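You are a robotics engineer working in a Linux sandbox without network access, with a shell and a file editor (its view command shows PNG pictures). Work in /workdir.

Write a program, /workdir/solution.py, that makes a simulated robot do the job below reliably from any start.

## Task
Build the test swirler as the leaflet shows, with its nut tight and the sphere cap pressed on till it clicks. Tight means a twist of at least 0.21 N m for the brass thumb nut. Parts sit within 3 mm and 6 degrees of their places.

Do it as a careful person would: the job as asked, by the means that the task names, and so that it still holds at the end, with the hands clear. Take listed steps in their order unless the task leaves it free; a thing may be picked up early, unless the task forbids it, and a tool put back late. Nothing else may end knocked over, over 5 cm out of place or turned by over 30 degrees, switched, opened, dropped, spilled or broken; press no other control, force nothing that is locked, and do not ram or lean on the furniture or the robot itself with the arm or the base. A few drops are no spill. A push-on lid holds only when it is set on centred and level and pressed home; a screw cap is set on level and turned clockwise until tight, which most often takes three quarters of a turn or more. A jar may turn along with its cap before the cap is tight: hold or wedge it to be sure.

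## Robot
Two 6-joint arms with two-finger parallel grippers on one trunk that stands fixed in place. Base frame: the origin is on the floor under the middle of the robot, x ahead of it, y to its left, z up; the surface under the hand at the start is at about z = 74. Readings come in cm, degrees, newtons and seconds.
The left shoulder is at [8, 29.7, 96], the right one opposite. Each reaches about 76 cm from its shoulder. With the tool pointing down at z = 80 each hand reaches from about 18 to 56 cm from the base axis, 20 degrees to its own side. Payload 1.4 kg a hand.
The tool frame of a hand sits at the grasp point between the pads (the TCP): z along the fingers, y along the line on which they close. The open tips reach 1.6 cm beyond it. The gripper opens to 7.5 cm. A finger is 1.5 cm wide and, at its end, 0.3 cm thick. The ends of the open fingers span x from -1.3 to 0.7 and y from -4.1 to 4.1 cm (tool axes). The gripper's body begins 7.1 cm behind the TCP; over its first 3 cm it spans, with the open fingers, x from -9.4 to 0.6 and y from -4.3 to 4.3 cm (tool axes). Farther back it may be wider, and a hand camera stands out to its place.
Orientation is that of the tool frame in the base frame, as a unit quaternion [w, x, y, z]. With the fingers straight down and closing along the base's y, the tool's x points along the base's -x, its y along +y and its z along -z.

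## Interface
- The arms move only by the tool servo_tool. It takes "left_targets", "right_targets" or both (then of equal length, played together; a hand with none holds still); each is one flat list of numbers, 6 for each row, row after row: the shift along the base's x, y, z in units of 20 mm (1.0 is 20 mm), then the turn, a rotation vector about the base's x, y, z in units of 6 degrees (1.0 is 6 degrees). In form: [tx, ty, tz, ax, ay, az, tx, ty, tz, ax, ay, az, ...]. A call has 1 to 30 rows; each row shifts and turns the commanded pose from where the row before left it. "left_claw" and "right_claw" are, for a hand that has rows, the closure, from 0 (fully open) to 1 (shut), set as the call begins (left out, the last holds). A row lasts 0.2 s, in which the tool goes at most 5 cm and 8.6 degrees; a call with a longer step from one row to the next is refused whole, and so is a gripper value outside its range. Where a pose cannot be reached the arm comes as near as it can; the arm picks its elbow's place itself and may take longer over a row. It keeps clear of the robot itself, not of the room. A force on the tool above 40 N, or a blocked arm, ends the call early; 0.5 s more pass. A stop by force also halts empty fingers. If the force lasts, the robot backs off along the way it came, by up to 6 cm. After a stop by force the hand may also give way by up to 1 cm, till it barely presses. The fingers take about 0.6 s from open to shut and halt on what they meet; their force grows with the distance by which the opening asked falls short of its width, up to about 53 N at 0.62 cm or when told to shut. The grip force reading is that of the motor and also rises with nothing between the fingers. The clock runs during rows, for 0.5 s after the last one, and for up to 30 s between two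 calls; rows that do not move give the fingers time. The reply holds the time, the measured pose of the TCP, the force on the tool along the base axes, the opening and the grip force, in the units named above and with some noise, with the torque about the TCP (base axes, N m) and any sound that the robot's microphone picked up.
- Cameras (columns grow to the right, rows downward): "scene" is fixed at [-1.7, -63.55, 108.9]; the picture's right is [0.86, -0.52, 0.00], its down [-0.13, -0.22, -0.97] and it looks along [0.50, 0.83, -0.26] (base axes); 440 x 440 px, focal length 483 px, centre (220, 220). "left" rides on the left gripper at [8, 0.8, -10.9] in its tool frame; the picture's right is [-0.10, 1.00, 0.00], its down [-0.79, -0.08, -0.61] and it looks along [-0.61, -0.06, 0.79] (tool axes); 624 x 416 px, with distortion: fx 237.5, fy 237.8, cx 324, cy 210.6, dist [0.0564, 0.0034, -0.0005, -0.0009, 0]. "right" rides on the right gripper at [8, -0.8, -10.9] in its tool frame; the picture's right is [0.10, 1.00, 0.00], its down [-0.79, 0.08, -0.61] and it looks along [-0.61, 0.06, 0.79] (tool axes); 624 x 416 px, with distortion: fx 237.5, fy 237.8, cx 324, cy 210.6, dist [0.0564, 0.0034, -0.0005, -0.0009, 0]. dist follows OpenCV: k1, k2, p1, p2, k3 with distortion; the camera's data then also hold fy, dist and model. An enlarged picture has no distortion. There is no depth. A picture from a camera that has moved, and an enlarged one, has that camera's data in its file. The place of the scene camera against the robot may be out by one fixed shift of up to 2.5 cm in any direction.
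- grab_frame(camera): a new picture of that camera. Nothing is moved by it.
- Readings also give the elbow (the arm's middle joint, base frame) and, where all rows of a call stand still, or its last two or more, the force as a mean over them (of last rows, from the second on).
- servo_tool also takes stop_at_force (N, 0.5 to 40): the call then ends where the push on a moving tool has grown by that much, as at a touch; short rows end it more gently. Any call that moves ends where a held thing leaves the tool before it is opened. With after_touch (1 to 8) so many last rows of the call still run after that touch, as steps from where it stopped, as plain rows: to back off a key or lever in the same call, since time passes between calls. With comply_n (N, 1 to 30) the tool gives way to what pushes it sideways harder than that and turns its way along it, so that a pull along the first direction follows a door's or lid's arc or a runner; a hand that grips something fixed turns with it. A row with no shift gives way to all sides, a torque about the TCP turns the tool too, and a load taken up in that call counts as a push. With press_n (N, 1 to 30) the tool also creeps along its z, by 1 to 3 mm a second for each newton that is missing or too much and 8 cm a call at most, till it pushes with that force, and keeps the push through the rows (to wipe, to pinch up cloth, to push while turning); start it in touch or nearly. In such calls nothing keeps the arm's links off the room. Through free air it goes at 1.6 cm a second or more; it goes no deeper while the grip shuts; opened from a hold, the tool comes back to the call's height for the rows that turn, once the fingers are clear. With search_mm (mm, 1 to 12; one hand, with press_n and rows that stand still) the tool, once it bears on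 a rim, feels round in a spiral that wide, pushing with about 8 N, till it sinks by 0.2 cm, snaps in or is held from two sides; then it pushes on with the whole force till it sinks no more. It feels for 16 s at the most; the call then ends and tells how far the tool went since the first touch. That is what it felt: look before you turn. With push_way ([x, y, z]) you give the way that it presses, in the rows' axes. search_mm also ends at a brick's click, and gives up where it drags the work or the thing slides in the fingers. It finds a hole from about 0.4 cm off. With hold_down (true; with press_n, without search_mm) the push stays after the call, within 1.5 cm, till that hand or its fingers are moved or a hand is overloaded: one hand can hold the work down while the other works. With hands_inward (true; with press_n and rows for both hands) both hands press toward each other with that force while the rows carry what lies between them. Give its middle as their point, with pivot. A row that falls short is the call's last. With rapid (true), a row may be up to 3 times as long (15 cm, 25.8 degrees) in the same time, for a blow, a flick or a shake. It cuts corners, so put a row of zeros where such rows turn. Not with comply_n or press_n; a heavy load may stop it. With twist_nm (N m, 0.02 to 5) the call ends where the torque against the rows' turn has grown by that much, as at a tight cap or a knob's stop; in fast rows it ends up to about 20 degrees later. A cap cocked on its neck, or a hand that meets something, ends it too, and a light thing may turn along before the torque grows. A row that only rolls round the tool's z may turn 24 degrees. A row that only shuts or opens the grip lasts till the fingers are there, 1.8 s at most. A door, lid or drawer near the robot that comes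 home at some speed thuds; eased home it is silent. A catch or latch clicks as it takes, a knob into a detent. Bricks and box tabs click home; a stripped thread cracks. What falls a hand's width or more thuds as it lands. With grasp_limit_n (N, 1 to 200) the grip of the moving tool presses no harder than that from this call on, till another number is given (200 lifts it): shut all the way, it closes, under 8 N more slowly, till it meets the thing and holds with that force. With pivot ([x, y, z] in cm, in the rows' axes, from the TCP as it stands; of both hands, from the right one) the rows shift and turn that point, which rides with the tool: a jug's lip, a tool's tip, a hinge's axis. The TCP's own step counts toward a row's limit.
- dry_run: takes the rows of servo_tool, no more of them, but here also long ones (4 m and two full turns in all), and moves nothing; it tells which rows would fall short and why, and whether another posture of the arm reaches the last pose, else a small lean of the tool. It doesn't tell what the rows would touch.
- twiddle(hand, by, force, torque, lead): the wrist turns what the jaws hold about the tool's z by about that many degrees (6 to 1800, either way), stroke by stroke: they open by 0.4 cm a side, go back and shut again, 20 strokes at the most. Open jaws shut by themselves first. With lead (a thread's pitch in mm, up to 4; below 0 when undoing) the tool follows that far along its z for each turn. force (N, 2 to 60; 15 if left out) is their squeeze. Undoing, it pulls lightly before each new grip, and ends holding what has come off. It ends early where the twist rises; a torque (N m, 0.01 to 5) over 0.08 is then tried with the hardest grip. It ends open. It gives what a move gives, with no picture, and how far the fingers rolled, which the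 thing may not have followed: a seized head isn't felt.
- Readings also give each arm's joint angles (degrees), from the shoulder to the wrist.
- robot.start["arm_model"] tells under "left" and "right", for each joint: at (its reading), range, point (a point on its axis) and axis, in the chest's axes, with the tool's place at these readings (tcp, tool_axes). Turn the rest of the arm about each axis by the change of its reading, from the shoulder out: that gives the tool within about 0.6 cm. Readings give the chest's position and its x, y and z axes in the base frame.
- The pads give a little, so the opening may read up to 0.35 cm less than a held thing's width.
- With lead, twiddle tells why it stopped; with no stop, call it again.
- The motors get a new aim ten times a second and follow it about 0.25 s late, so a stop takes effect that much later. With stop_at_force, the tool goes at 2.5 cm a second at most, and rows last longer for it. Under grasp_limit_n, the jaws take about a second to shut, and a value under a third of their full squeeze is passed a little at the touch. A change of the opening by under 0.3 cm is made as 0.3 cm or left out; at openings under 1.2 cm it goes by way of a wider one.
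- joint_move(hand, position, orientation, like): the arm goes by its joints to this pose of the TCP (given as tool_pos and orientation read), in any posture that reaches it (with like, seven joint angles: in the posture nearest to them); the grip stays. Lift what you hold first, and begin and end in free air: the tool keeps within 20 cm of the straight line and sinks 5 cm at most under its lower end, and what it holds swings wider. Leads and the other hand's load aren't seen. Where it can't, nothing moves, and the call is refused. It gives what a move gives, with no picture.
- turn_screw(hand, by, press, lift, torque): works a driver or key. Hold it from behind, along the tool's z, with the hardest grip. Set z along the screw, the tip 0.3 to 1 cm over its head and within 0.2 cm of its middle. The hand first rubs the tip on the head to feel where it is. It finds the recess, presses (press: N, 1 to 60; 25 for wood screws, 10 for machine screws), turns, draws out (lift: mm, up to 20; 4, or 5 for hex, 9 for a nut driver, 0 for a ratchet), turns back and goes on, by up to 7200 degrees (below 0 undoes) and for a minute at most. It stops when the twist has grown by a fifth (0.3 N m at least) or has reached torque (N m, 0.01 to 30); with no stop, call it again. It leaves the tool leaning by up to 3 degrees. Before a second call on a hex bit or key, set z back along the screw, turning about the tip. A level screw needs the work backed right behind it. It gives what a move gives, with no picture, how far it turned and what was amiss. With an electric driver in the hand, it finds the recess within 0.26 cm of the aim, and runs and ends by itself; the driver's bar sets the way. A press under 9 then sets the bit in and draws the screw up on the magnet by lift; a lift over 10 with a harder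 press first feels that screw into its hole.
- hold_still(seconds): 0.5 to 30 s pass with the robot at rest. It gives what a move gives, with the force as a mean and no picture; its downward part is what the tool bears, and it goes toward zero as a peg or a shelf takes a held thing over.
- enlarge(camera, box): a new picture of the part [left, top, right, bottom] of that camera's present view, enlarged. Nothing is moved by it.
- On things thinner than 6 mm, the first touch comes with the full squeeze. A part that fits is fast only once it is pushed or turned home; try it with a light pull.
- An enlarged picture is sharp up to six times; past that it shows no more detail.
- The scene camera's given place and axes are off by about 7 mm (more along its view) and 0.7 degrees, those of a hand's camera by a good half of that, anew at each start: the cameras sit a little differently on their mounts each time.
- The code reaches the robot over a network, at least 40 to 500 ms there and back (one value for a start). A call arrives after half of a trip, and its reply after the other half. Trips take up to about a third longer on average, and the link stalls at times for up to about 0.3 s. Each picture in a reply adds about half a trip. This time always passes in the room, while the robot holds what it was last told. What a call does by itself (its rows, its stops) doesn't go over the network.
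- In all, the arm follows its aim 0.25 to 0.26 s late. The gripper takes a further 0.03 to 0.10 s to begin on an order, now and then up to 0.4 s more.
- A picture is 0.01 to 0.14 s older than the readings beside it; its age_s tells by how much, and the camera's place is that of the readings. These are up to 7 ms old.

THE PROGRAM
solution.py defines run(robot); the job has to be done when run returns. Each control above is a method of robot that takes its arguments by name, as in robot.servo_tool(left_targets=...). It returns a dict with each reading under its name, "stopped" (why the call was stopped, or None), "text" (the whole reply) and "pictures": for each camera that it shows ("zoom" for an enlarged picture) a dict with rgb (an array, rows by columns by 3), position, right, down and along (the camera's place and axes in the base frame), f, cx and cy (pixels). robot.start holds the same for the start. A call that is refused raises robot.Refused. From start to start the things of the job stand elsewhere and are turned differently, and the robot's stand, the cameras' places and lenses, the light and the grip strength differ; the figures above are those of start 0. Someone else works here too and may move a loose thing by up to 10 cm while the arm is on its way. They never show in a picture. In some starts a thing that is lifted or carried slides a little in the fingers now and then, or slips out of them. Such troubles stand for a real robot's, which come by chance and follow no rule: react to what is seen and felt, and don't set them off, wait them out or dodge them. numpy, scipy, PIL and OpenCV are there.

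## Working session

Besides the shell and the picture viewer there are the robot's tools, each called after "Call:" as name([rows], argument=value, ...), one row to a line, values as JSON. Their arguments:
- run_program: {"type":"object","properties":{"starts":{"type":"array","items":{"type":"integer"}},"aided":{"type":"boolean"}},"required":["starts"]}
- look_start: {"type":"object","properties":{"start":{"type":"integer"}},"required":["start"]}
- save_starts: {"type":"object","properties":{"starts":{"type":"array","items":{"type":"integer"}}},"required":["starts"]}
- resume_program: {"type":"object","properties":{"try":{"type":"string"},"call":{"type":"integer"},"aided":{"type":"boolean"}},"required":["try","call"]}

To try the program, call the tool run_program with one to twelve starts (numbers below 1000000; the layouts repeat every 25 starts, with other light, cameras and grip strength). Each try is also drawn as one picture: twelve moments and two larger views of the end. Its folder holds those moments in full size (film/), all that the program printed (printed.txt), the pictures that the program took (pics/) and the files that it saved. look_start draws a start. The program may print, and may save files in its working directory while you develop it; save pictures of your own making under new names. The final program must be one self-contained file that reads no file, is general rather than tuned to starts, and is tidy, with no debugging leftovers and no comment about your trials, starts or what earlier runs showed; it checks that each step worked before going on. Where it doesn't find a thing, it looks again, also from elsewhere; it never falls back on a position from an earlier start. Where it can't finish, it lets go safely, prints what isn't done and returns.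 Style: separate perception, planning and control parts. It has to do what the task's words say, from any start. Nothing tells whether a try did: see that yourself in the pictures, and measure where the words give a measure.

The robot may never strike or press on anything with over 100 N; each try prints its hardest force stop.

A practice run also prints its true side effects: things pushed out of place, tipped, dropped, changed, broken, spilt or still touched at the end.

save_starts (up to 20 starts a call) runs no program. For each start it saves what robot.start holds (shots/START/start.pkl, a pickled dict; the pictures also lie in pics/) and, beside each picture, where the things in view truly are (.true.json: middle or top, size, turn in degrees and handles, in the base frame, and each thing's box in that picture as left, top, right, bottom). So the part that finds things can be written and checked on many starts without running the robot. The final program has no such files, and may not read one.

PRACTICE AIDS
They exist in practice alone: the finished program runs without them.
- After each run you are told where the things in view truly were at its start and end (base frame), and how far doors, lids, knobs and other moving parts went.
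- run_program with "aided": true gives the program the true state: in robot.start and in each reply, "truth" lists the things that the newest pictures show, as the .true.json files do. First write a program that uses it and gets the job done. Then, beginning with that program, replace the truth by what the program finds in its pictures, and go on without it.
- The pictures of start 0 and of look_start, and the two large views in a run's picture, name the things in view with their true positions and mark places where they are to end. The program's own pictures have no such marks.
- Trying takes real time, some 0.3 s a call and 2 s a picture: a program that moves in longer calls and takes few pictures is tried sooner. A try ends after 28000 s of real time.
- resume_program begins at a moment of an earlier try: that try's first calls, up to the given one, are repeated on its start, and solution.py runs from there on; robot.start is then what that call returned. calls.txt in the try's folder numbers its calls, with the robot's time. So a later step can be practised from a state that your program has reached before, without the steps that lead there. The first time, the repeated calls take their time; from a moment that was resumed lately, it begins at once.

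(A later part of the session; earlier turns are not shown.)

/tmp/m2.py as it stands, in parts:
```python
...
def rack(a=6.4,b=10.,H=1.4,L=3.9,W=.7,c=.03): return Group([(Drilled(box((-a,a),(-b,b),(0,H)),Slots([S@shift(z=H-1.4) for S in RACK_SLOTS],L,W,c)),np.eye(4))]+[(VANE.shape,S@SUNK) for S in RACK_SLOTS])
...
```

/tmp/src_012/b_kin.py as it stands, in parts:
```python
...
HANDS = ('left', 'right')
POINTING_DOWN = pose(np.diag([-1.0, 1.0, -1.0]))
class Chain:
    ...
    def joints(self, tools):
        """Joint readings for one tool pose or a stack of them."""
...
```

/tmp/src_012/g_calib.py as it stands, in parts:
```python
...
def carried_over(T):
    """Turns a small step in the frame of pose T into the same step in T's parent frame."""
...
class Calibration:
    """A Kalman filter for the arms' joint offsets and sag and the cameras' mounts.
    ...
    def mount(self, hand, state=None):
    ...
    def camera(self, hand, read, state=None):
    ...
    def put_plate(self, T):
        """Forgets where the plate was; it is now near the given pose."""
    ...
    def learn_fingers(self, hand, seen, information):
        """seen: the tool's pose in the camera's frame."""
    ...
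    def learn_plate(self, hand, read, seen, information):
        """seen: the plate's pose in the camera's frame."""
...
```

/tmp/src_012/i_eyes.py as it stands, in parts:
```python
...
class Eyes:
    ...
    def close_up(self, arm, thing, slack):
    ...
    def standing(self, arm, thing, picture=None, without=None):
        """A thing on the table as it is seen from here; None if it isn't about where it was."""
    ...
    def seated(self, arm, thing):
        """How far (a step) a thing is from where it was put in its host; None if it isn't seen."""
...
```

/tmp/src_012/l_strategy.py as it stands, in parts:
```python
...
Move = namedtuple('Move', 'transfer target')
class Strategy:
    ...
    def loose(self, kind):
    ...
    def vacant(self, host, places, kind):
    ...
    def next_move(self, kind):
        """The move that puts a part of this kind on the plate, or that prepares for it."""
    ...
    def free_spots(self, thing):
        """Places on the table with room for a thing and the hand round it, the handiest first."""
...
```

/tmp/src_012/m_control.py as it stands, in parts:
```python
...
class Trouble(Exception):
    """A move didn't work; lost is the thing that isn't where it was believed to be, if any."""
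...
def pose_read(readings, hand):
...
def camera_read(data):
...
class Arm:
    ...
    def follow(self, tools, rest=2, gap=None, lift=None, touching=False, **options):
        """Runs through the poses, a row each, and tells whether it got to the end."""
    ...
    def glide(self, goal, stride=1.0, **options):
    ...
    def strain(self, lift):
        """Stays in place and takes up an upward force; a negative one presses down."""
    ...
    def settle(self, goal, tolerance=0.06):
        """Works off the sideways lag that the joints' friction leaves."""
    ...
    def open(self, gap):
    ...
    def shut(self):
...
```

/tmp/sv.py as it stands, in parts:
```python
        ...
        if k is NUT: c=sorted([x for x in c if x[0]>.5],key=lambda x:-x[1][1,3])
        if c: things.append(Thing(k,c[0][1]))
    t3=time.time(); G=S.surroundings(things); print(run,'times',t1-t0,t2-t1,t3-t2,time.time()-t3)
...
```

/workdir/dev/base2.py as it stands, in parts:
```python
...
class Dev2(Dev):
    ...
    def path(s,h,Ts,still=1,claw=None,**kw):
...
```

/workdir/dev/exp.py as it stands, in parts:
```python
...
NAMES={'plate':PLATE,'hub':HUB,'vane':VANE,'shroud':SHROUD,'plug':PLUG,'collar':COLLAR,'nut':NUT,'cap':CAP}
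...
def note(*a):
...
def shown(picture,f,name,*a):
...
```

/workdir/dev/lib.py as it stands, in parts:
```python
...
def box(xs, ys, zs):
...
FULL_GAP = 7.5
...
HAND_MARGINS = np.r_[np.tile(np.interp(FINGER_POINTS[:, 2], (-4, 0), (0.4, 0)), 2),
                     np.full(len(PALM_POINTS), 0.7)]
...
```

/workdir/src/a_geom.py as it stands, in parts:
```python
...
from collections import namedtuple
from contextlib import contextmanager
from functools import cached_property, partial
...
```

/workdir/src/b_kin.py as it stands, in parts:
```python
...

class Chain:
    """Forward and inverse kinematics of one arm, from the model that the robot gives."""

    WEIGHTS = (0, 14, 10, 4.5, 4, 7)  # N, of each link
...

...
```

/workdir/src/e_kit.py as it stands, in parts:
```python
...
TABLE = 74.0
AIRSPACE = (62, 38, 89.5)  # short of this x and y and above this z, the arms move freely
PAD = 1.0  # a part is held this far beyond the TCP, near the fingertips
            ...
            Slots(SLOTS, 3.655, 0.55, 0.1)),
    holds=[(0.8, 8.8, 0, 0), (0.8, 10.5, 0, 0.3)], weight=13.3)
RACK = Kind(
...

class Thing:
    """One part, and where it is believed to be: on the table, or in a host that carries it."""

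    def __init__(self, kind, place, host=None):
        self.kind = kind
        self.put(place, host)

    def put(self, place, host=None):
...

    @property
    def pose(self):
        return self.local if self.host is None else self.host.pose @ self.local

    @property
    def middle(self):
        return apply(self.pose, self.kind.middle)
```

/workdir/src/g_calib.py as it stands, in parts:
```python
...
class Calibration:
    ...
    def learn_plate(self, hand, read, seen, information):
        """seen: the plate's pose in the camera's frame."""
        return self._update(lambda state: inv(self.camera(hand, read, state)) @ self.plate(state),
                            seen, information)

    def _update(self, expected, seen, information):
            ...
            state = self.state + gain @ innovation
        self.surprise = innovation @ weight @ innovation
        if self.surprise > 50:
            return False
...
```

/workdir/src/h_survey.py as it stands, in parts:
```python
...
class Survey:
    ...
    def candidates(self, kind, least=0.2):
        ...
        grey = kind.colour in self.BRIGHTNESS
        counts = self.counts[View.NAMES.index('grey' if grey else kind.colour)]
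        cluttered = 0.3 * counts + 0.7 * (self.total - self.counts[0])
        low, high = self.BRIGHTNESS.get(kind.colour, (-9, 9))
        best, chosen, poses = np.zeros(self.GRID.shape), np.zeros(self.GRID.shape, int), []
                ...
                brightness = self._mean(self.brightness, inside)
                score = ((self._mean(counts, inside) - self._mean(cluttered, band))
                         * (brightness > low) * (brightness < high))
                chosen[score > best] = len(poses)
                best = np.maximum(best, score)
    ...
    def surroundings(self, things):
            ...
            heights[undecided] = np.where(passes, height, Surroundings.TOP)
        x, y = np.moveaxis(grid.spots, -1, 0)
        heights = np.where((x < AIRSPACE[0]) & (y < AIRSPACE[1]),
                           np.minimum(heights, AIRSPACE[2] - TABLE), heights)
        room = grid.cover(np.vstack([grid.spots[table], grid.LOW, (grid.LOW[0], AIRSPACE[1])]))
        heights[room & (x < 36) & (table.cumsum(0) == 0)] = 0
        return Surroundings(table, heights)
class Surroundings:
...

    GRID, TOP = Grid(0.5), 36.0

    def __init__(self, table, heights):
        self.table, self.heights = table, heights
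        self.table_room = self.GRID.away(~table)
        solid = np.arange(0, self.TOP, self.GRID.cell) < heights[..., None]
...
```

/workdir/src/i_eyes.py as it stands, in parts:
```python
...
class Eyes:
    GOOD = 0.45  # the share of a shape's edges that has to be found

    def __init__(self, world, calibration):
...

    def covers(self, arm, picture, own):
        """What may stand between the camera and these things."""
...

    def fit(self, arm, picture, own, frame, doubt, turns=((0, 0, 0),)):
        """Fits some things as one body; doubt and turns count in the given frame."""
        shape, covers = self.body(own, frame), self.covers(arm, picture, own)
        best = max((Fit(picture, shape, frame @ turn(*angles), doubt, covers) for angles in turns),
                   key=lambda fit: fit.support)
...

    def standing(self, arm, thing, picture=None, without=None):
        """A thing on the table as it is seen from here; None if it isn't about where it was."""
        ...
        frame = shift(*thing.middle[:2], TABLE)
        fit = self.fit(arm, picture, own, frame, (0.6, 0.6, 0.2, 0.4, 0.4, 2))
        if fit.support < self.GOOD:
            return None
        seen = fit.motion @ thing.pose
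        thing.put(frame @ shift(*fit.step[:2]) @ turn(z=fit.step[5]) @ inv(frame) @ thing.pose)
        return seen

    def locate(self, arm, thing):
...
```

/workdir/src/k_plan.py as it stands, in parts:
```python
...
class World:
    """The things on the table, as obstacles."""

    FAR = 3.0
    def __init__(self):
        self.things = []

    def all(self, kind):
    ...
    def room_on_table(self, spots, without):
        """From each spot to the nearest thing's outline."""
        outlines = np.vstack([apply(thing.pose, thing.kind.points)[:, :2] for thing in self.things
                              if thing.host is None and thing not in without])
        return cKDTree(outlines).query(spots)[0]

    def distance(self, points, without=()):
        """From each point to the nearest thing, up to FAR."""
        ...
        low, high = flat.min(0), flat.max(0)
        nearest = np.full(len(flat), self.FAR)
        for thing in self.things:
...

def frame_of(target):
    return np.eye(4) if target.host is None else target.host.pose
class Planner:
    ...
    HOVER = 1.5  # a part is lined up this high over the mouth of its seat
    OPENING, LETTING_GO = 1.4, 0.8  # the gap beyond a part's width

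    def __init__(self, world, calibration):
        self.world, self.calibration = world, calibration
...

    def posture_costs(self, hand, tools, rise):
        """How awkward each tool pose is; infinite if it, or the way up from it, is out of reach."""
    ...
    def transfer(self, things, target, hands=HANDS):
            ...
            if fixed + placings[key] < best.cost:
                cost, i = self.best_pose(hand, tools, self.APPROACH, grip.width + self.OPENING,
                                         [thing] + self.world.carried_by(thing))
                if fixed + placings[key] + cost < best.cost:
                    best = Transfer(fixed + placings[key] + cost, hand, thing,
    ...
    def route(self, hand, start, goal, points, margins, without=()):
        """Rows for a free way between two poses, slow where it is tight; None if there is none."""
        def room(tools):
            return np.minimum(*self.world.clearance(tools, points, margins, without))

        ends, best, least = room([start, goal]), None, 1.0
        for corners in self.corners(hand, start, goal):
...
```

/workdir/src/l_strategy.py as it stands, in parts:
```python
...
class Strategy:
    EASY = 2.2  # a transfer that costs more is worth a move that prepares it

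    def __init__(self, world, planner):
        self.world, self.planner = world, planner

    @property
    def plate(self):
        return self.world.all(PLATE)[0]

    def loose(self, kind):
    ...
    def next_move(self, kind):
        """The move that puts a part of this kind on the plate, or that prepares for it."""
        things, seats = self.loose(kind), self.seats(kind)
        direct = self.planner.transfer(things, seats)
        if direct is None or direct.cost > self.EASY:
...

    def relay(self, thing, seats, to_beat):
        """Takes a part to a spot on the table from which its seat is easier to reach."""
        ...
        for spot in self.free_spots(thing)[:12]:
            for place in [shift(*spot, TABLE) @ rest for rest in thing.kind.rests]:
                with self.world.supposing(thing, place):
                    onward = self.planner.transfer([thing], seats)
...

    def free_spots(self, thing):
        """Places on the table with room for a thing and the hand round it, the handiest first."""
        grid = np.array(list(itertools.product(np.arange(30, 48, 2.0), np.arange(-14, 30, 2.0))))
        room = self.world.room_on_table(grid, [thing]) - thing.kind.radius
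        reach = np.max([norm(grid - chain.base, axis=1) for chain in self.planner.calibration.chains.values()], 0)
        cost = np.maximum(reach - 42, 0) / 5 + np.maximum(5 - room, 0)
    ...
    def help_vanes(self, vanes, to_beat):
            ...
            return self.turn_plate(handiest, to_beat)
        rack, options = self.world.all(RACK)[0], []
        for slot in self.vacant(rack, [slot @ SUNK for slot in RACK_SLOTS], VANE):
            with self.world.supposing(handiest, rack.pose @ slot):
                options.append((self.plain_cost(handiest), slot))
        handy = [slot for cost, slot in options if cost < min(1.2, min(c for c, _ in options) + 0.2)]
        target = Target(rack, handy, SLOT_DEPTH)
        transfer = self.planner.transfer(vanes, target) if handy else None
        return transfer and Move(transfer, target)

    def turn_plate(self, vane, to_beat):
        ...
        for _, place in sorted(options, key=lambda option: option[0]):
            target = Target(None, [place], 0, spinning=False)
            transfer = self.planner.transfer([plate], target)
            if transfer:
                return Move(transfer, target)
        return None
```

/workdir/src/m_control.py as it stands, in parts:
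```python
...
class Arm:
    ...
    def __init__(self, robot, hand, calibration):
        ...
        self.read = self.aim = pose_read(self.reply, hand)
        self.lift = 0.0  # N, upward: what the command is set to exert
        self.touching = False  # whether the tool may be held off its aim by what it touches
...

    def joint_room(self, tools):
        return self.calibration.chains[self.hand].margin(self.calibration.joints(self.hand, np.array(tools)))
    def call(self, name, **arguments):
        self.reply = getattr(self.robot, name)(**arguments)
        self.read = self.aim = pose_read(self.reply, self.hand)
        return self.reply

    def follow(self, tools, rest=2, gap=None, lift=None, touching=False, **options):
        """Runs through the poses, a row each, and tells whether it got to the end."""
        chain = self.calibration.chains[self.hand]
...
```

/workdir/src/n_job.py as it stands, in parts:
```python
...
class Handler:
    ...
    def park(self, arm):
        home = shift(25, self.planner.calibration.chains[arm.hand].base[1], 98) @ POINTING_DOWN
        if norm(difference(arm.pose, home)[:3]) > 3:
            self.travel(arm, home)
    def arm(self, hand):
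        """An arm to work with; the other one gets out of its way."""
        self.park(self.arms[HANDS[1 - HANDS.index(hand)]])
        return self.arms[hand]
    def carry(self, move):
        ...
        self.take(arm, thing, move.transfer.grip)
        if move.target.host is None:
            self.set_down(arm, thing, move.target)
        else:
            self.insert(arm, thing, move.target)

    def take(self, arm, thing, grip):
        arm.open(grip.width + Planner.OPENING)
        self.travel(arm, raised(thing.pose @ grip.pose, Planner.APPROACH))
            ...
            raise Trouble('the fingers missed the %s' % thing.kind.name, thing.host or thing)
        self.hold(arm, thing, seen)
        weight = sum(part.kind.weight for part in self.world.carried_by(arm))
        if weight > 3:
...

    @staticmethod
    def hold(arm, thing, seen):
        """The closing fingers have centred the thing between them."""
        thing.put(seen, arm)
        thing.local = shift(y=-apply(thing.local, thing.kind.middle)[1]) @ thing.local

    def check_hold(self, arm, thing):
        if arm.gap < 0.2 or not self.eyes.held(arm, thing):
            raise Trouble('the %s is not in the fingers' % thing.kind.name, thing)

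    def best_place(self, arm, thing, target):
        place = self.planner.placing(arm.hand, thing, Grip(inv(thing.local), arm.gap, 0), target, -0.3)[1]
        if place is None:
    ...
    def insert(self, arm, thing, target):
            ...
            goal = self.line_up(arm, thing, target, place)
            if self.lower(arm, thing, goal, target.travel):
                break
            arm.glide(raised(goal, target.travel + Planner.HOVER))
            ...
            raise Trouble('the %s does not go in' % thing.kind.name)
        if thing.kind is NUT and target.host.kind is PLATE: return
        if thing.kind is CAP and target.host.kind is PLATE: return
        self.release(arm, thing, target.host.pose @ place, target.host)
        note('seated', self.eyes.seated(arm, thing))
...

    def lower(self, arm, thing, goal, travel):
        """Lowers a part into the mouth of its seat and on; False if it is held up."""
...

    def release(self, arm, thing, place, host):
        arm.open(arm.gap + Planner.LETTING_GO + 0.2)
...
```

View /tmp/a.png

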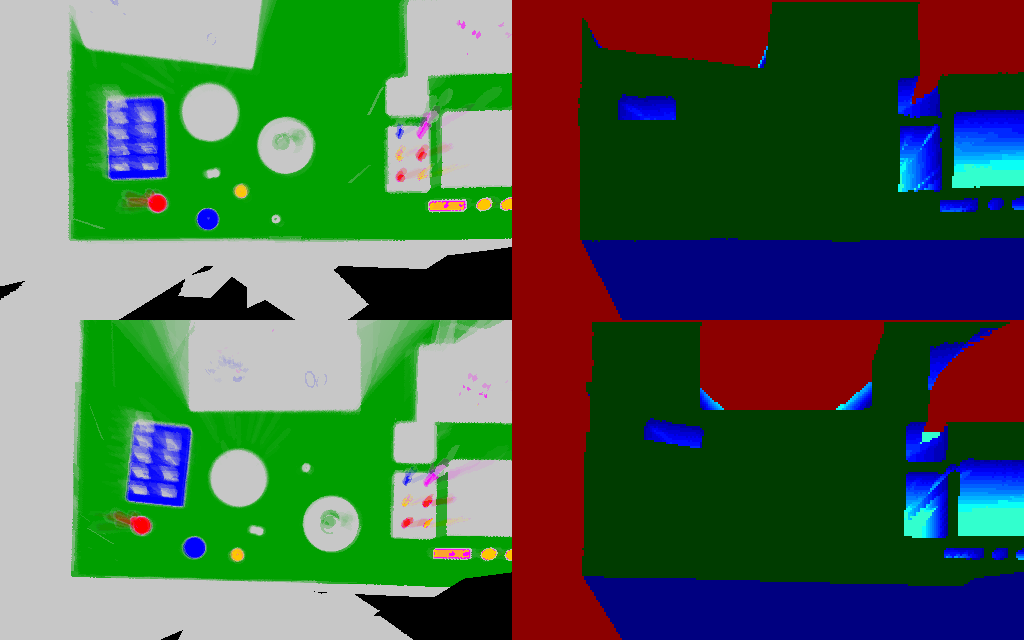

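```bash
cd /workdir; python3 - <<'E'
def sub(f,*pairs):
    s=open('src/'+f).read()
    for a,b in zip(pairs[::2],pairs[1::2]):
        assert s.count(a)==1,(f,a,s.count(a)); s=s.replace(a,b)
    open('src/'+f,'w').write(s)
open('/tmp/sub.py','w').write('''def sub(f,*pairs):
    s=open('/workdir/src/'+f).read()
    for a,b in zip(pairs[::2],pairs[1::2]):
        assert s.count(a)==1,(f,a,s.count(a)); s=s.replace(a,b)
    open('/workdir/src/'+f,'w').write(s)
''')
sub('h_survey.py',
"        cluttered = 0.3 * counts + 0.7 * (self.total - self.counts[0])\n","",
"""                score = ((self._mean(counts, inside) - self._mean(cluttered, band))
                         * (brightness > low) * (brightness < high))
""","""                outline = self._mean(self.total - table, inside) + self._mean(table, band) - 1
                score = (outline * np.minimum(self._mean(counts, inside) / 0.6, 1) ** 2
                         * (brightness > low) * (brightness < high))
""",
"        counts = self.counts[View.NAMES.index('grey' if grey else kind.colour)]\n",
"        table, counts = self.counts[[0, View.NAMES.index('grey' if grey else kind.colour)]]\n",
"""        x, y = np.moveaxis(grid.spots, -1, 0)
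        heights = np.where((x < AIRSPACE[0]) & (y < AIRSPACE[1]),
                           np.minimum(heights, AIRSPACE[2] - TABLE), heights)
""","""        heights = np.minimum(heights, Surroundings.UNSEEN)
""",
"heights[room & (x < 36) & (table.cumsum(0) == 0)] = 0","heights[room & (grid.spots[..., 0] < 36) & (table.cumsum(0) == 0)] = 0",
"""    def __init__(self, table, heights):
        self.table, self.heights = table, heights
""","""    def __init__(self, table=np.zeros(GRID.shape, bool), heights=UNSEEN):
        self.table, self.heights = table, heights
""",
"    GRID, TOP = Grid(0.5), 36.0\n","    GRID, TOP = Grid(0.5), 36.0\n    UNSEEN = np.where((GRID.spots < AIRSPACE[:2]).all(-1), AIRSPACE[2] - TABLE, TOP)\n")
sub('e_kit.py',
"holds=[(0.8, 8.8, 0, 0), (0.8, 10.5, 0, 0.3)], weight=13.3)","holds=[(0.8, 8.8, 0, 0), (0.8, 10.5, 0, 0.3), (0.8, 11.6, 0, 0.6), (0.8, 12.9, 0, 0.9)], weight=13.3)",
"AIRSPACE = (62, 38, 89.5)","AIRSPACE = (63, 39, 88)",
'''    def __init__(self, kind, place, host=None):
        self.kind = kind
        self.put(place, host)
''','''    NOWHERE = shift(x=-1e3)

    def __init__(self, kind):
        self.kind = kind
        self.lose()

    def lose(self):
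        self.put(self.NOWHERE)

    @property
    def missing(self):
        return self.local is self.NOWHERE
''',
"\n\nclass Thing:","\nORDER = (HUB, VANE, SHROUD, PLUG, COLLAR, NUT, CAP)  # as on the leaflet\n\n\nclass Thing:")
sub('k_plan.py',
'''    """The things on the table, as obstacles."""
''','''    """The kit's things and their surroundings, as obstacles."""
''',
"""        self.things = []
""","""        self.things = [Thing(kind) for kind in (PLATE, RACK, HUB, SHROUD, PLUG, COLLAR, NUT, CAP)]
        self.plate, self.rack = self.things[:2]
        for slot in RACK_SLOTS:
            self.things.append(Thing(VANE))
            self.things[-1].put(self.rack.pose @ slot @ SUNK, self.rack)
        self.surroundings = Surroundings()
""",
'''        """From each spot to the nearest thing's outline."""''','''        """From each spot to the nearest outline of a thing or of the free table."""''',
"        return cKDTree(outlines).query(spots)[0]","        return np.minimum(cKDTree(outlines).query(spots)[0], self.surroundings.room_on_table(spots))",
"nearest = np.full(len(flat), self.FAR)","nearest = np.minimum(self.surroundings.distance(flat), self.FAR)",
"""                cost, i = self.best_pose(hand, tools, self.APPROACH, grip.width + self.OPENING,
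                                         [thing] + self.world.carried_by(thing))
""","""                cost, i = self.best_pose(hand, tools, self.APPROACH, grip.width + self.OPENING, [thing])
""",
"""        def room(tools):
            return np.minimum(*self.world.clearance(tools, points, margins, without))

""","""        room = partial(self.room, hand, points=points, margins=margins, without=without)
""",
"""    def posture_costs(self""","""    def home(self, hand):
        return shift(25, self.calibration.chains[hand].base[1], 98) @ POINTING_DOWN

    def room(self, hand, tools, points, margins, without=()):
        \"\"\"For each tool pose: how far its points are from all else, the other arm at home included.\"\"\"
        tools = np.asarray(tools)
        spread = points @ tools[:, :3, :3].transpose(0, 2, 1) + tools[:, None, :3, 3]
        other = self.AT_HOME.distance(apply(inv(self.home(other_hand(hand))), spread)).min(1)
        return np.min([other, *self.world.clearance(tools, points, margins, without)], 0)

    def viewpoints(self, hand, target, points, margins, without=()):
        \"\"\"Free poses, drawn by chance, from which the hand's camera sees a point; the nearest first.\"\"\"
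        eyes = self.random.uniform((18, -36, 98), (56, 36, 113), (2500, 3))
        eyes = eyes[np.argsort(norm(eyes - target, axis=1))[:700]]
        ahead = heading(target[:2] - self.calibration.chains[hand].base)
        tools = np.array([aimed(eye, target, ahead + self.random.uniform(-100, 100)) for eye in eyes])
        tools = tools[self.joint_room(hand, tools) > 8]
        tools = tools[(tools[:, 2] @ np.c_[points, np.ones(len(points))].T).min(1) > AIRSPACE[2] + 2]
        if len(tools) == 0:
            return tools
        return tools[self.room(hand, tools, points[::2], margins[::2], without) > 1]

    def varied(self, hand, tools, count):
        \"\"\"Some of the poses, with joint angles as unlike as can be; a middling one first.\"\"\"
        q = self.calibration.joints(hand, tools) / [1, 1, 1, 1, 1, 3]
        chosen = [np.argmin(norm(q - q.mean(0), axis=1))]
        while len(chosen) < count:
            chosen.append(np.argmax(norm(q[:, None] - q[chosen], axis=2).min(1)))
        return tools[chosen[:1] + sorted(chosen[1:], key=lambda i: q[i, 5])]

    def stroke(self, hand, tool, gap, without):
        \"\"\"The longest free clockwise turn of an upright tool: its first and last angle from the given pose.\"\"\"
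        angles = np.arange(360, -361, -4)
        tools = np.array([tool @ turn(z=-angle) for angle in angles])
        free = ((self.joint_room(hand, tools) > self.JOINT_ROOM)
                & (self.joint_room(hand, raised(tools, self.APPROACH)) > 0)
                & (self.room(hand, tools, hand_points(gap), HAND_MARGINS, without) > 0.1))
        runs = label(free)[0]
        if not runs.any():
            return None
        longest = angles[runs == np.bincount(runs[free]).argmax()]
        return longest[0], longest[-1]

    def posture_costs(self""",
"    OPENING, LETTING_GO = 1.4, 0.8  # the gap beyond a part's width\n","    OPENING, LETTING_GO = 1.4, 0.8  # the gap beyond a part's width\n    AT_HOME = box((-13, 30), (-9, 9), (-40, 3))  # the space that a waiting arm takes, in its tool's frame\n")
sub('b_kin.py',"""

class Chain:""","""

def other_hand(hand):
    return HANDS[1 - HANDS.index(hand)]


class Chain:""")
sub('g_calib.py',"""        self.surprise = innovation @ weight @ innovation
        if self.surprise > 50:""","""        note('  surprise', innovation @ weight @ innovation)
        if innovation @ weight @ innovation > 50:""")
sub('i_eyes.py',
"""    def covers(self, arm, picture, own):""","""    def view(self, arm):
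        \"\"\"A whole picture, sorted by colour.\"\"\"
        picture, tool = arm.picture(), arm.pose
        hidden = [apply(tool @ T, part.corners) for part, T, _ in hand_shape(arm.gap).members]
        hidden += [apply(thing.pose, thing.kind.points) for thing in self.world.carried_by(arm)]
        return View(picture, arm.hand, arm.read, hidden)

    def survey(self, views):
        for view in views:
            view.picture.camera = self.calibration.camera(view.hand, view.read)
        return Survey(views)

    def fingers(self, arm, doubt):
        \"\"\"Learns from the fingers how the camera sits on the hand.\"\"\"
        picture = arm.picture(apply(arm.pose, list(itertools.product([0], (-4.5, 4.5), (-3, 3)))))
        picture.camera = self.calibration.mount(arm.hand)
        fit = Fit(picture, finger_edges(arm.gap), np.eye(4), doubt)
        shown(picture, fit, 'fingers', fit.step)
        return fit.support > self.SURE and self.calibration.learn_fingers(
            arm.hand, inv(picture.camera) @ fit.pose, fit.information)

    def sight_plate(self, arm, rough, anew=False):
        \"\"\"Learns from the plate where the camera is; anew, also where the plate is.\"\"\"
        plate = self.world.plate
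        picture = self.close_up(arm, plate, 4 if rough else 1)
        fit = self.fit(arm, picture, [plate], plate.pose,
                       *(((2, 2, 1, 2.5, 2.5, 4), range(-15, 16, 10)) if rough else ((0.5, 0.5, 0.5, 1, 1, 1.5),)))
        if fit.support < self.SURE:
            return not rough and self.sight_plate(arm, True)
        if anew:
            self.calibration.put_plate(fit.pose)
        learnt = self.calibration.learn_plate(arm.hand, arm.read, inv(picture.camera) @ fit.pose, fit.information)
        plate.put(self.calibration.plate())
        return learnt

    def covers(self, arm, picture, own):""",
"    GOOD = 0.45  # the share of a shape's edges that has to be found\n","    GOOD, SURE = 0.45, 0.55  # shares of a shape's edges that have to be found\n",
"turns=((0, 0, 0),)):","turns=(0,)):",
"doubt and turns count in the given frame","doubt and the turns to try count in the given frame",
"frame @ turn(*angles), doubt, covers) for angles in turns)","frame @ turn(z=angle), doubt, covers) for angle in turns)",
"    def standing(self, arm, thing, picture=None, without=None):","    def standing(self, arm, thing, picture=None, without=None, doubt=(0.6, 0.6, 0.2, 0.4, 0.4, 2), turns=(0,)):",
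"frame, (0.6, 0.6, 0.2, 0.4, 0.4, 2))\n","frame, doubt, turns)\n",
"""        thing.put(frame @ shift(*fit.step[:2]) @ turn(z=fit.step[5]) @ inv(frame) @ thing.pose)
        return seen
""","""        level = shift(*fit.pose[:2, 3], TABLE) @ turn(z=heading(fit.pose[:3, 0]))
        thing.put(level @ inv(frame) @ thing.pose)
        return seen

    def identify(self, arm, thing):
        \"\"\"Tells whether a thing is truly about where a survey put it, and how it is turned.\"\"\"
        if thing.kind is PLATE:
            turns = range(0, 360 if self.world.carried_by(thing) else 40, 10)
        elif len(thing.kind.headings(thing.pose)) > 1:
            turns = (0, -10, 10, 180, 170, 190)
        else:
            turns = (0,)
        picture = self.close_up(arm, thing, 2.5)
        return self.standing(arm, thing, picture, doubt=(1, 1, 0.2, 0.4, 0.4, 4), turns=turns) is not None
""")
sub('g_calib.py',
'''        """seen: the plate's pose in the camera's frame."""
''','''        """seen: the plate's pose in the camera's frame, with any of its slots as the first."""
        off = heading((inv(self.plate()) @ self.camera(hand, read) @ seen)[:3, 0])
        spin = turn(z=wrap(off, 40) - off)
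        seen, information = seen @ spin, carried_over(spin).T @ information @ carried_over(spin)
''')
sub('l_strategy.py',
"""        self.world, self.planner = world, planner

    @property
    def plate(self):
        return self.world.all(PLATE)[0]
""","""        self.world, self.planner, self.plate = world, planner, world.plate
""",
"    EASY = 2.2  # a transfer that costs more is worth a move that prepares it\n",
"""    EASY = 2.2  # a transfer that costs more is worth a move that prepares it
    SPOTS = np.array(list(itertools.product(np.arange(26.0, 52), np.arange(-18.0, 42))))
""",
"""        things, seats = self.loose(kind), self.seats(kind)
        direct""","""        settling = self.settle_plate()
        if settling:
            return settling
        things, seats = self.loose(kind), self.seats(kind)
        direct""",
"""    def relay(self""","""    def work_costs(self, spots):
        \"\"\"How bad spots are for the plate, by the left arm's reach and its room to turn above them.\"\"\"
        reach = norm(spots - self.planner.calibration.chains['left'].base, axis=-1)
        overhead = self.world.surroundings.distance(np.c_[spots, np.full(len(spots), TABLE + 24)])
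        return np.maximum(reach - 42, 0) + np.maximum(32 - reach, 0) + np.maximum(15 - overhead, 0)

    def settle_plate(self):
        \"\"\"A move toward having the plate at a good spot for the work; None if it is at one.\"\"\"
        plate, here = self.plate, self.plate.pose[:2, 3]
        if self.work_costs(here[None])[0] < 2.5:
            return None
        small = [thing for thing in self.world.things if thing.host is None and thing.kind in ORDER]
        spots = self.SPOTS[self.work_costs(self.SPOTS) < 1.5]
        spots = spots[self.world.room_on_table(spots, [plate] + small) > PLATE.radius + 1.2]
        gaps = np.array([norm(spots - thing.middle[:2], axis=1) - thing.kind.radius - PLATE.radius
                         for thing in small] + [np.full(len(spots), 9.0)])
        room = np.minimum(self.world.room_on_table(spots, [plate] + small) - PLATE.radius,
                          np.where(gaps > 1, gaps, 9).min(0))
        costs = (self.work_costs(spots) + 4 * (gaps <= 1).sum(0) + np.maximum(3 - room, 0)
                 + norm(spots - here, axis=1) / 20)
        for i in np.argsort(costs)[:30:3]:
            target = Target(None, [shift(*spots[i], TABLE)], 0)
            blockers = [thing for thing, gap in zip(small, gaps[:, i]) if gap <= 1]
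            move = self.set_aside(blockers[0], spots[i]) if blockers else self.move([plate], target)
            if move:
                return move
        return None

    def move(self, things, target):
        transfer = self.planner.transfer(things, target)
        return transfer and Move(transfer, target)

    def set_aside(self, thing, reserved):
        \"\"\"Takes a part out of the way of a spot that the plate is to have.\"\"\"
        for spot in self.free_spots(thing, reserved)[:8]:
            move = self.move([thing], Target(None, [shift(*spot, TABLE) @ thing.kind.rests[0]], 0))
            if move:
                return move
        return None

    def put_away(self, arm, thing):
        \"\"\"Where a part that is in the hand can be left; None if there is no such place.\"\"\"
        targets = [Target(None, [shift(*spot, TABLE) @ turn(z=angle) @ rest for rest in thing.kind.rests
                                 for angle in (range(0, 360, 30) if lean(rest) > 1 else [0])], 0)
                   for spot in self.free_spots(thing)[:10]]
        if thing.kind is VANE:
            targets.insert(0, Target(self.world.rack, self.rack_slots(), SLOT_DEPTH))
        for target in targets:
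            if target.places and self.planner.placing(arm.hand, thing, grip_on(arm, thing), target)[1] is not None:
                return target
        return None

    def rack_slots(self):
        return self.vacant(self.world.rack, [slot @ SUNK for slot in RACK_SLOTS], VANE)

    def relay(self""",
"""            for place in [shift(*spot, TABLE) @ rest for rest in thing.kind.rests]:
""","""            for place in [shift(*spot, TABLE) @ turn(z=angle) @ rest for rest in thing.kind.rests
                          for angle in (range(0, 360, 60) if lean(rest) > 1 else [0])]:
""",
"""    def free_spots(self, thing):""","""    def free_spots(self, thing, reserved=None):""",
"""        grid = np.array(list(itertools.product(np.arange(30, 48, 2.0), np.arange(-14, 30, 2.0))))
        room = self.world.room_on_table(grid, [thing]) - thing.kind.radius
""","""        grid = self.SPOTS
        room = self.world.room_on_table(grid, [thing]) - thing.kind.radius
        if reserved is not None:
            room = np.minimum(room, norm(grid - reserved, axis=1) - PLATE.radius - thing.kind.radius)
""",
"""        rack, options = self.world.all(RACK)[0], []
        for slot in self.vacant(rack, [slot @ SUNK for slot in RACK_SLOTS], VANE):
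""","""        rack, options = self.world.rack, []
        for slot in self.rack_slots():
""",
"""        target = Target(rack, handy, SLOT_DEPTH)
        transfer = self.planner.transfer(vanes, target) if handy else None
        return transfer and Move(transfer, target)
""","""        return self.move(vanes, Target(rack, handy, SLOT_DEPTH)) if handy else None
""",
"""            target = Target(None, [place], 0, spinning=False)
            transfer = self.planner.transfer([plate], target)
            if transfer:
                return Move(transfer, target)
""","""            move = self.move([plate], Target(None, [place], 0, spinning=False))
            if move:
                return move
""")
sub('k_plan.py',"""def frame_of(target):""","""def grip_on(arm, thing):
    return Grip(inv(thing.local), arm.gap, 0)


def frame_of(target):""")
sub('m_control.py',
"""        self.reply = getattr(self.robot, name)(**arguments)
""","""        try:
            self.reply = getattr(self.robot, name)(**arguments)
        except self.robot.Refused as refusal:
            raise Trouble('the robot refused a call: %s' % refusal)
        self.heard += self.reply.get('heard', '')
""",
"        self.lift = 0.0  #","        self.heard = ''\n        self.lift = 0.0  #",
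"""    def joint_room(self, tools):""","""    @property
    def twist(self):
        \"\"\"N m against a clockwise turn about the vertical.\"\"\"
        return self.reply[self.hand + '_ft_torque'][2]

    def joint_room(self, tools):""")
sub('n_job.py',
"""        home = shift(25, self.planner.calibration.chains[arm.hand].base[1], 98) @ POINTING_DOWN
""","""        home = self.planner.home(arm.hand)
""",
"self.park(self.arms[HANDS[1 - HANDS.index(hand)]])","self.park(self.arms[other_hand(hand)])",
"""        if move.target.host is None:
            self.set_down(arm, thing, move.target)
        else:
            self.insert(arm, thing, move.target)

    def take(self, arm, thing, grip):
        arm.open""","""        self.put(arm, thing, move.target)

    def put(self, arm, thing, target):
        (self.set_down if target.host is None else self.insert)(arm, thing, target)

    def reach(self, arm, thing, grip):
        \"\"\"Shuts the fingers on a part; gives its pose as seen, and the tool's before they shut.\"\"\"
        arm.open""",
"""        self.hold(arm, thing, seen)
""","""        return seen, before

    def take(self, arm, thing, grip):
        seen, before = self.reach(arm, thing, grip)
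        self.hold(arm, thing, seen)
""",
"Grip(inv(thing.local), arm.gap, 0), target, -0.3)","grip_on(arm, thing), target, -0.3)",
"""            if self.lower(arm, thing, goal, target.travel):
""","""            if self.lower(arm, goal, target.travel) and (thing.kind is not CAP or self.press(arm)):
""",
"""        if thing.kind is NUT and target.host.kind is PLATE: return
        if thing.kind is CAP and target.host.kind is PLATE: return
""","",
"def lower(self, arm, thing, goal, travel):","def lower(self, arm, goal, travel):",
"""    def release(self""","""    @staticmethod
    def press(arm):
        \"\"\"Presses ever harder until a snap is heard.\"\"\"
        arm.heard = ''
        for force in range(6, 27, 3):
            if not arm.strain(-force) or 'snap' in arm.heard:
                break
        note('pressed', force, arm.heard, arm.reply[arm.hand + '_ft_force'])
        arm.strain(0)
        return 'snap' in arm.heard

    def release(self""")
E
cat >> src/n_job.py <<'E'
class Spanner:
    """Screws the nut down with the left hand, stroke by stroke."""

    GRIP = Grip(shift(z=0.7) @ POINTING_DOWN @ shift(z=-PAD), 2.95, 0)
    NEEDED, AIMED_AT = 0.22, 0.32  # N m beyond the friction of free turning
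    BEARING = 0.08  # N m at which the nut has met the collar
    LONGEST = 1.6 * 360 * (THREAD_TOP - NUT_HOME) / PITCH

    def __init__(self, handler):
        self.handler = handler
        self.twists = []  # (degrees turned, N m read)

    @property
    def turned(self):
        return self.twists[-1][0] if self.twists else 0

    def gains(self):
        """Each twist so far beyond the friction of free turning, as the mean of two readings."""
        angles, twists = np.array([(0, 0)] + self.twists).T
        free = twists[angles < self.turned - 240]
        return angles[1:], (twists[1:] + twists[:-1]) / 2 - np.clip(np.median(free) if len(free) else 1, 0, 0.15)

    def ended(self):
        """The twist is there, or it has stopped growing as the fingers slip."""
        angles, gains = self.gains()
        slack = np.r_[0, angles[gains < self.AIMED_AT / 2]][-1]
        return bool(self.twists) and (gains[-1] > self.AIMED_AT or self.turned - slack > 110
                                      or self.turned > self.LONGEST)

    def tighten(self, nut):
        handler, arm = self.handler, self.handler.arm('left')
        stack = [nut.host] + handler.world.carried_by(nut.host)
        gap = self.GRIP.width + Planner.LETTING_GO + 0.3
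        span = handler.planner.stroke(arm.hand, nut.pose @ self.GRIP.pose, gap, stack)
        if span is None or span[0] - span[1] < 50:
            raise Trouble('there is no room to turn the nut')
        first, last = span
        seen, _ = handler.reach(arm, nut, self.GRIP._replace(pose=turn(z=first) @ self.GRIP.pose))
        axis = shift(*seen[:3, 3]) @ turn(z=heading(seen[:3, 0]))

        def tool(angle):
            return axis @ shift(z=-min(PITCH * self.turned / 360, THREAD_TOP - NUT_HOME)) @ turn(z=angle) @ self.GRIP.pose

        while True:
            self.stroke(arm, tool, first, last)
            arm.strain(0)
            arm.open(gap)
            if self.ended():
                break
            arm.follow([tool(angle) for angle in np.linspace(last, first, 2 + (first - last) // 8)[1:]])
            arm.settle(tool(first), 0.12)
            arm.shut()
        arm.glide(raised(arm.pose, Planner.APPROACH))
        nut.local = raised(nut.local, NUT_HOME - nut.local[2, 3])
        note('seated', handler.eyes.seated(arm, nut), self.turned, self.gains()[1][-8:])
        if self.gains()[1][-10:].max() < self.NEEDED:
            raise Trouble('the nut does not get tight')

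    def stroke(self, arm, tool, angle, last):
        """One clockwise stroke; once the nut bears, in short steps that press the plate down against spinning."""
        while angle > last and not self.ended():
            bearing = bool(self.twists) and self.gains()[1][-1] > self.BEARING
            step = min(12 if bearing else 48, angle - last)
            way = [tool(a) for a in np.linspace(angle, angle - step, 2 + (step - 1) // 8)[1:]]
            if not arm.follow(way, rest=3, lift=-9 if bearing else -3, touching=True):
                raise Trouble('the hand was stopped at the nut')
            angle -= step
            self.twists.append((self.turned + step, arm.twist))
            note('twist', self.turned, arm.twist, arm.reply[arm.hand + '_ft_force'], arm.heard)


E
cat > src/o_scout.py <<'E'
# =============================================================================
# Control: looking round for the things
# =============================================================================

class Scout:
    LOOKOUTS = {'left': ((34, 8), (34, 34), (60, 36), (60, 10)),
                'right': ((34, -8), (58, -6), (56, -30), (34, -32))}

    def __init__(self, handler):
        self.handler, self.world = handler, handler.world
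        self.planner, self.eyes = handler.planner, handler.eyes

    def viewpoints(self, arm, target):
        tools = self.planner.viewpoints(arm.hand, np.array(target, float), *self.handler.outline(arm))
        if len(tools) == 0:
            raise Trouble('the %s camera cannot be brought to bear' % arm.hand)
        return tools

    def face(self, arm, target, among):
        """Brings the camera to one of the nearest viewpoints of a target."""
        tools = self.viewpoints(arm, target)[:among]
        self.handler.travel(arm, min(tools, key=lambda T: norm(difference(arm.pose, T) / [1, 1, 1, 6, 6, 6])))

    def look_round(self):
        views = []
        for hand, spots in self.LOOKOUTS.items():
            arm = self.handler.arm(hand)
            for spot in spots:
                self.face(arm, (*spot, TABLE), 40)
                views.append(self.eyes.view(arm))
        return views

    def explore(self):
        """Calibrates the arms, finds the kit, and maps what stands round it."""
        for hand in HANDS:
            arm = self.handler.arm(hand)
            for gap, doubt in ((5.5, [0.5] * 3 + [0.7] * 3), (2.8, [0.15] * 3 + [0.5] * 3)):
                arm.open(gap)
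                if not any(self.eyes.fingers(arm, doubt) for _ in range(3)):
                    raise Trouble('the %s camera does not show the fingers' % hand)
            arm.open(FULL_GAP)
        for _ in range(4):
            views = self.look_round()
            if self.find_plate(views) and all(self.calibrate(hand, views) for hand in HANDS):
                break
        else:
            raise Trouble('the back plate is not to be seen')
        self.find_missing(views, self.world.plate.middle)
        self.world.surroundings = self.eyes.survey(views).surroundings(self.world.things)

    def find_plate(self, views):
        plate, arm = self.world.plate, self.handler.arm('left')
        for _, place in self.eyes.survey(views).candidates(PLATE)[:3]:
            plate.put(place)
            self.face(arm, plate.middle, 30)
            if self.eyes.sight_plate(arm, rough=True, anew=True):
                return True
        plate.lose()
        return False

    def calibrate(self, hand, views):
        """Sights the plate from many postures; adds the whole views from there to the given ones."""
        arm, misses = self.handler.arm(hand), 0
        tools = self.viewpoints(arm, self.world.plate.pose[:3, 3])
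        for count, tool in enumerate(self.planner.varied(hand, tools, 7)):
            self.handler.travel(arm, tool)
            misses += not self.eyes.sight_plate(arm, rough=count < 3)
            views.append(self.eyes.view(arm))
        return misses <= 2

    def find_missing(self, views, near):
        """Searches the views, and then new ones, for all that is missing; likelier near a point."""
        for attempt in range(4):
            if attempt or not views:
                views += self.look_round()
            survey = self.eyes.survey(views[-8:] if attempt else views)
            for thing in self.world.things:
                if thing.missing:
                    self.find(thing, survey, near)
            missing = [thing.kind.name for thing in self.world.things if thing.missing]
            if not missing:
                return
        raise Trouble('not to be found: ' + ', '.join(missing))

    def find(self, thing, survey, near):
        candidates = survey.candidates(thing.kind)
        note('candidates', thing.kind.name, [(round(float(s), 2), T[:2, 3].round().tolist()) for s, T in candidates])
        candidates.sort(key=lambda found: norm(found[1][:2, 3] - near[:2]) / 60 - found[0])
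        for place in [place for _, place in candidates if self.world.unclaimed(place[:3, 3])][:3]:
            hand = 'left' if place[1, 3] > -3 else 'right'
            busy = self.world.carried_by(self.handler.arms[hand])
            arm = self.handler.arm(other_hand(hand) if busy else hand)
            thing.put(place)
            self.face(arm, thing.middle, 10)
            if self.eyes.identify(arm, thing):
                return
            thing.lose()


E
cat > src/p_job.py <<'E'
# =============================================================================
# The job
# =============================================================================

class Job:
    PATIENCE = 12  # troubles that are worked round before giving up

    def __init__(self, robot):
        start = robot.start
        chains = {hand: Chain(start['arm_model'][hand], np.array(start['chest position'])) for hand in HANDS}
        mounts = {hand: inv(pose_read(start, hand)) @ camera_read(start['pictures'][hand]) for hand in HANDS}
        calibration = Calibration(chains, mounts)
        self.world = World()
        self.arms = {hand: Arm(robot, hand, calibration) for hand in HANDS}
        planner = Planner(self.world, calibration)
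        self.strategy = Strategy(self.world, planner)
        self.handler = Handler(self.arms, self.world, planner, Eyes(self.world, calibration))
        self.scout = Scout(self.handler)
        self.explored = self.tight = False
        self.last_seen = np.zeros(3)

    def steps_left(self):
        """The leaflet's steps that are not done, in their order: a name and the part that it is about."""
        steps = [('%s put on' % kind.name, kind) for kind in ORDER if self.strategy.loose(kind)]
        if not self.tight:
            steps.insert(len(steps) - len(self.strategy.loose(CAP)), ('nut tightened', None))
        return steps

    def in_hand(self):
        return [thing for thing in self.world.things if isinstance(thing.host, Arm)]

    def advance(self):
        """Does the one thing that is due."""
        kind = self.steps_left()[0][1]
        if not self.explored:
            self.scout.explore()
            self.explored = True
        elif any(thing.missing for thing in self.world.things):
            self.scout.find_missing([], self.last_seen)
        elif self.in_hand():
            self.put_away(self.in_hand()[0])
        elif kind is None:
            move = self.strategy.settle_plate()
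            if move:
                self.handler.carry(move)
            else:
                Spanner(self.handler).tighten(self.world.all(NUT)[0])
                self.tight = True
        else:
            move = self.strategy.next_move(kind)
            if move is None:
                raise Trouble('no grip takes the %s to its place' % kind.name)
            self.handler.carry(move)

    def put_away(self, thing):
        arm = self.handler.arm(thing.host.hand)
        target = self.strategy.put_away(arm, thing)
        if target is None:
            raise Trouble('there is nowhere to leave the %s' % thing.kind.name)
        self.handler.put(arm, thing, target)

    def take_stock(self, trouble):
        """Brings the beliefs in line with what went wrong."""
        lost = [trouble.lost] if trouble.lost and not isinstance(trouble.lost.host, Arm) else []
        for thing in self.in_hand():
            thing.host.follow([], rest=4)
            if thing.host.gap < 0.2:
                lost.append(thing)
        for thing in lost:
            self.last_seen = thing.middle
            thing.lose()

    def work(self):
        for _ in range(self.PATIENCE):
            try:
                while self.steps_left():
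                    self.advance()
                return
            except Trouble as trouble:
                print('Trouble:', trouble)
                self.take_stock(trouble)

    def withdraw(self):
        """Leaves what the hands hold and takes them clear."""
        for thing in self.in_hand():
            with suppress(Trouble):
                self.put_away(thing)
        for arm in self.arms.values():
            with suppress(Trouble):
                self.handler.park(arm)


def run(robot):
    job = Job(robot)
    job.work()
    job.withdraw()
    left = [name for name, _ in job.steps_left()]
    print('Not done: ' + ', '.join(left) if left else 'The swirler is built.')
E
python3 - <<'E'
import sys; sys.path.insert(0,'/tmp')
from sub import sub
sub('a_geom.py',"from contextlib import contextmanager","from contextlib import contextmanager, suppress")
sub('k_plan.py',"""    def distance(self, points, without=()):""","""    def unclaimed(self, spot):
        \"\"\"Whether nothing that is known stands at a spot on the table.\"\"\"
        mapped = self.surroundings.table.any()
        return ((not mapped or self.surroundings.room_on_table(spot) > 0)
                and all(thing.kind.shape.distance(apply(inv(thing.pose), spot + 0.5 * UP)) > 0
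                        and norm((thing.middle - spot)[:2]) > 0.7 * thing.kind.radius
                        for thing in self.things if thing.host is None))

    def distance(self, points, without=()):""")
E
./dev/build.sh; python3 -c "
import sys; sys.path.insert(0,'dev'); import lib"; sed -i 's/things.append(Thing(k,c\[0\]\[1\]))/things.append(Thing(k)); things[-1].put(c[0][1])/' /tmp/sv.py;  python3 /tmp/sv.py 008_start10 016_start8 | cut -c1-130
```

```text
back plate [60.7, 12.6] 0.89(61.8 13.2 90 0) 0.89(53.5 -5.5 90 0) 0.52(47.2 -36.0 90 0) 0.47(67.0 -35.5 90 0) 0.34(56.2 -50.2 90 0
rack       [] 0.56(54.8 31.5 180 0)
hub        [38.7, 26.2] 0.80(39.0 26.5 90 0)
shroud     [52.7, -5.9] 0.87(53.5 -5.5 90 0) 0.53(47.2 -36.0 90 0) 0.49(66.8 -35.5 90 0) 0.37(78.8 7.2 90 0) 0.28(83.0 39.8 90 0) 
neck plug  [34.5, 13.5] 0.95(35.0 14.0 90 0) 0.42(47.5 26.5 90 0) 0.41(63.5 27.0 90 0) 0.35(47.2 36.2 90 0) 0.22(47.0 31.2 90 0) 0
collar     [34.5, -3.5] 0.76(35.0 -3.2 90 0) 0.48(44.0 -45.5 90 0) 0.37(61.0 -46.2 90 0) 0.32(56.5 16.8 90 0) 0.32(55.5 13.2 90 0)
nut        [41.3, 5.1] 0.87(42.0 5.5 90 0) 0.85(38.8 -55.2 90 0) 0.70(38.5 -42.8 90 0) 0.68(38.8 -60.8 90 0) 0.59(38.5 -48.8 90 0)
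sphere cap [45.8, 12.0] 0.84(46.5 12.8 -170 87) 0.50(43.0 -40.0 -160 87) 0.49(43.0 -32.0 180 87) 0.48(73.8 4.2 170 87) 0.46(62.5 -
008_start10 times 1.302013635635376 0.594416618347168 2.9745702743530273 1.7517731189727783
back plate [49.9, 7.2] 0.91(50.2 6.2 90 0) 0.89(38.8 -17.0 90 0) 0.54(60.2 -37.8 90 0) 0.52(41.0 -37.5 90 0) 0.33(73.0 13.8 90 0) 
rack       [] 0.56(53.2 26.0 170 0)
hub        [37.9, 31.3] 0.75(38.5 30.5 90 0)
shroud     [39.3, -15.8] 0.88(39.0 -17.0 90 0) 0.57(60.0 -38.0 90 0) 0.54(41.0 -37.8 90 0) 0.34(72.8 13.8 90 0) 0.34(73.0 -19.2 90
neck plug  [32.6, 17.8] 0.92(33.0 17.2 90 0) 0.42(45.5 21.8 90 0) 0.42(61.0 20.2 90 0) 0.35(46.8 31.5 90 0) 0.22(46.0 27.8 90 0) 0
collar     [53.3, -9.5] 0.76(53.0 -10.8 90 0) 0.46(37.0 -47.0 90 0) 0.34(54.0 -47.8 90 0) 0.32(44.2 5.5 90 0) 0.32(82.8 -40.0 90 0
nut        [31.1, 7.1] 0.92(31.0 -62.0 90 0) 0.91(31.2 6.5 90 0) 0.82(31.2 -56.2 90 0) 0.61(31.5 -44.0 90 0) 0.35(31.5 -49.0 90 0)
sphere cap [37.2, 2.4] 0.84(37.2 1.8 160 87) 0.49(56.0 -33.8 110 87) 0.49(36.2 -41.2 -170 87) 0.48(36.5 -33.5 180 87) 0.46(50.2 -3
016_start8 times 1.0985584259033203 0.5029768943786621 3.002612829208374 1.7586324214935303
```

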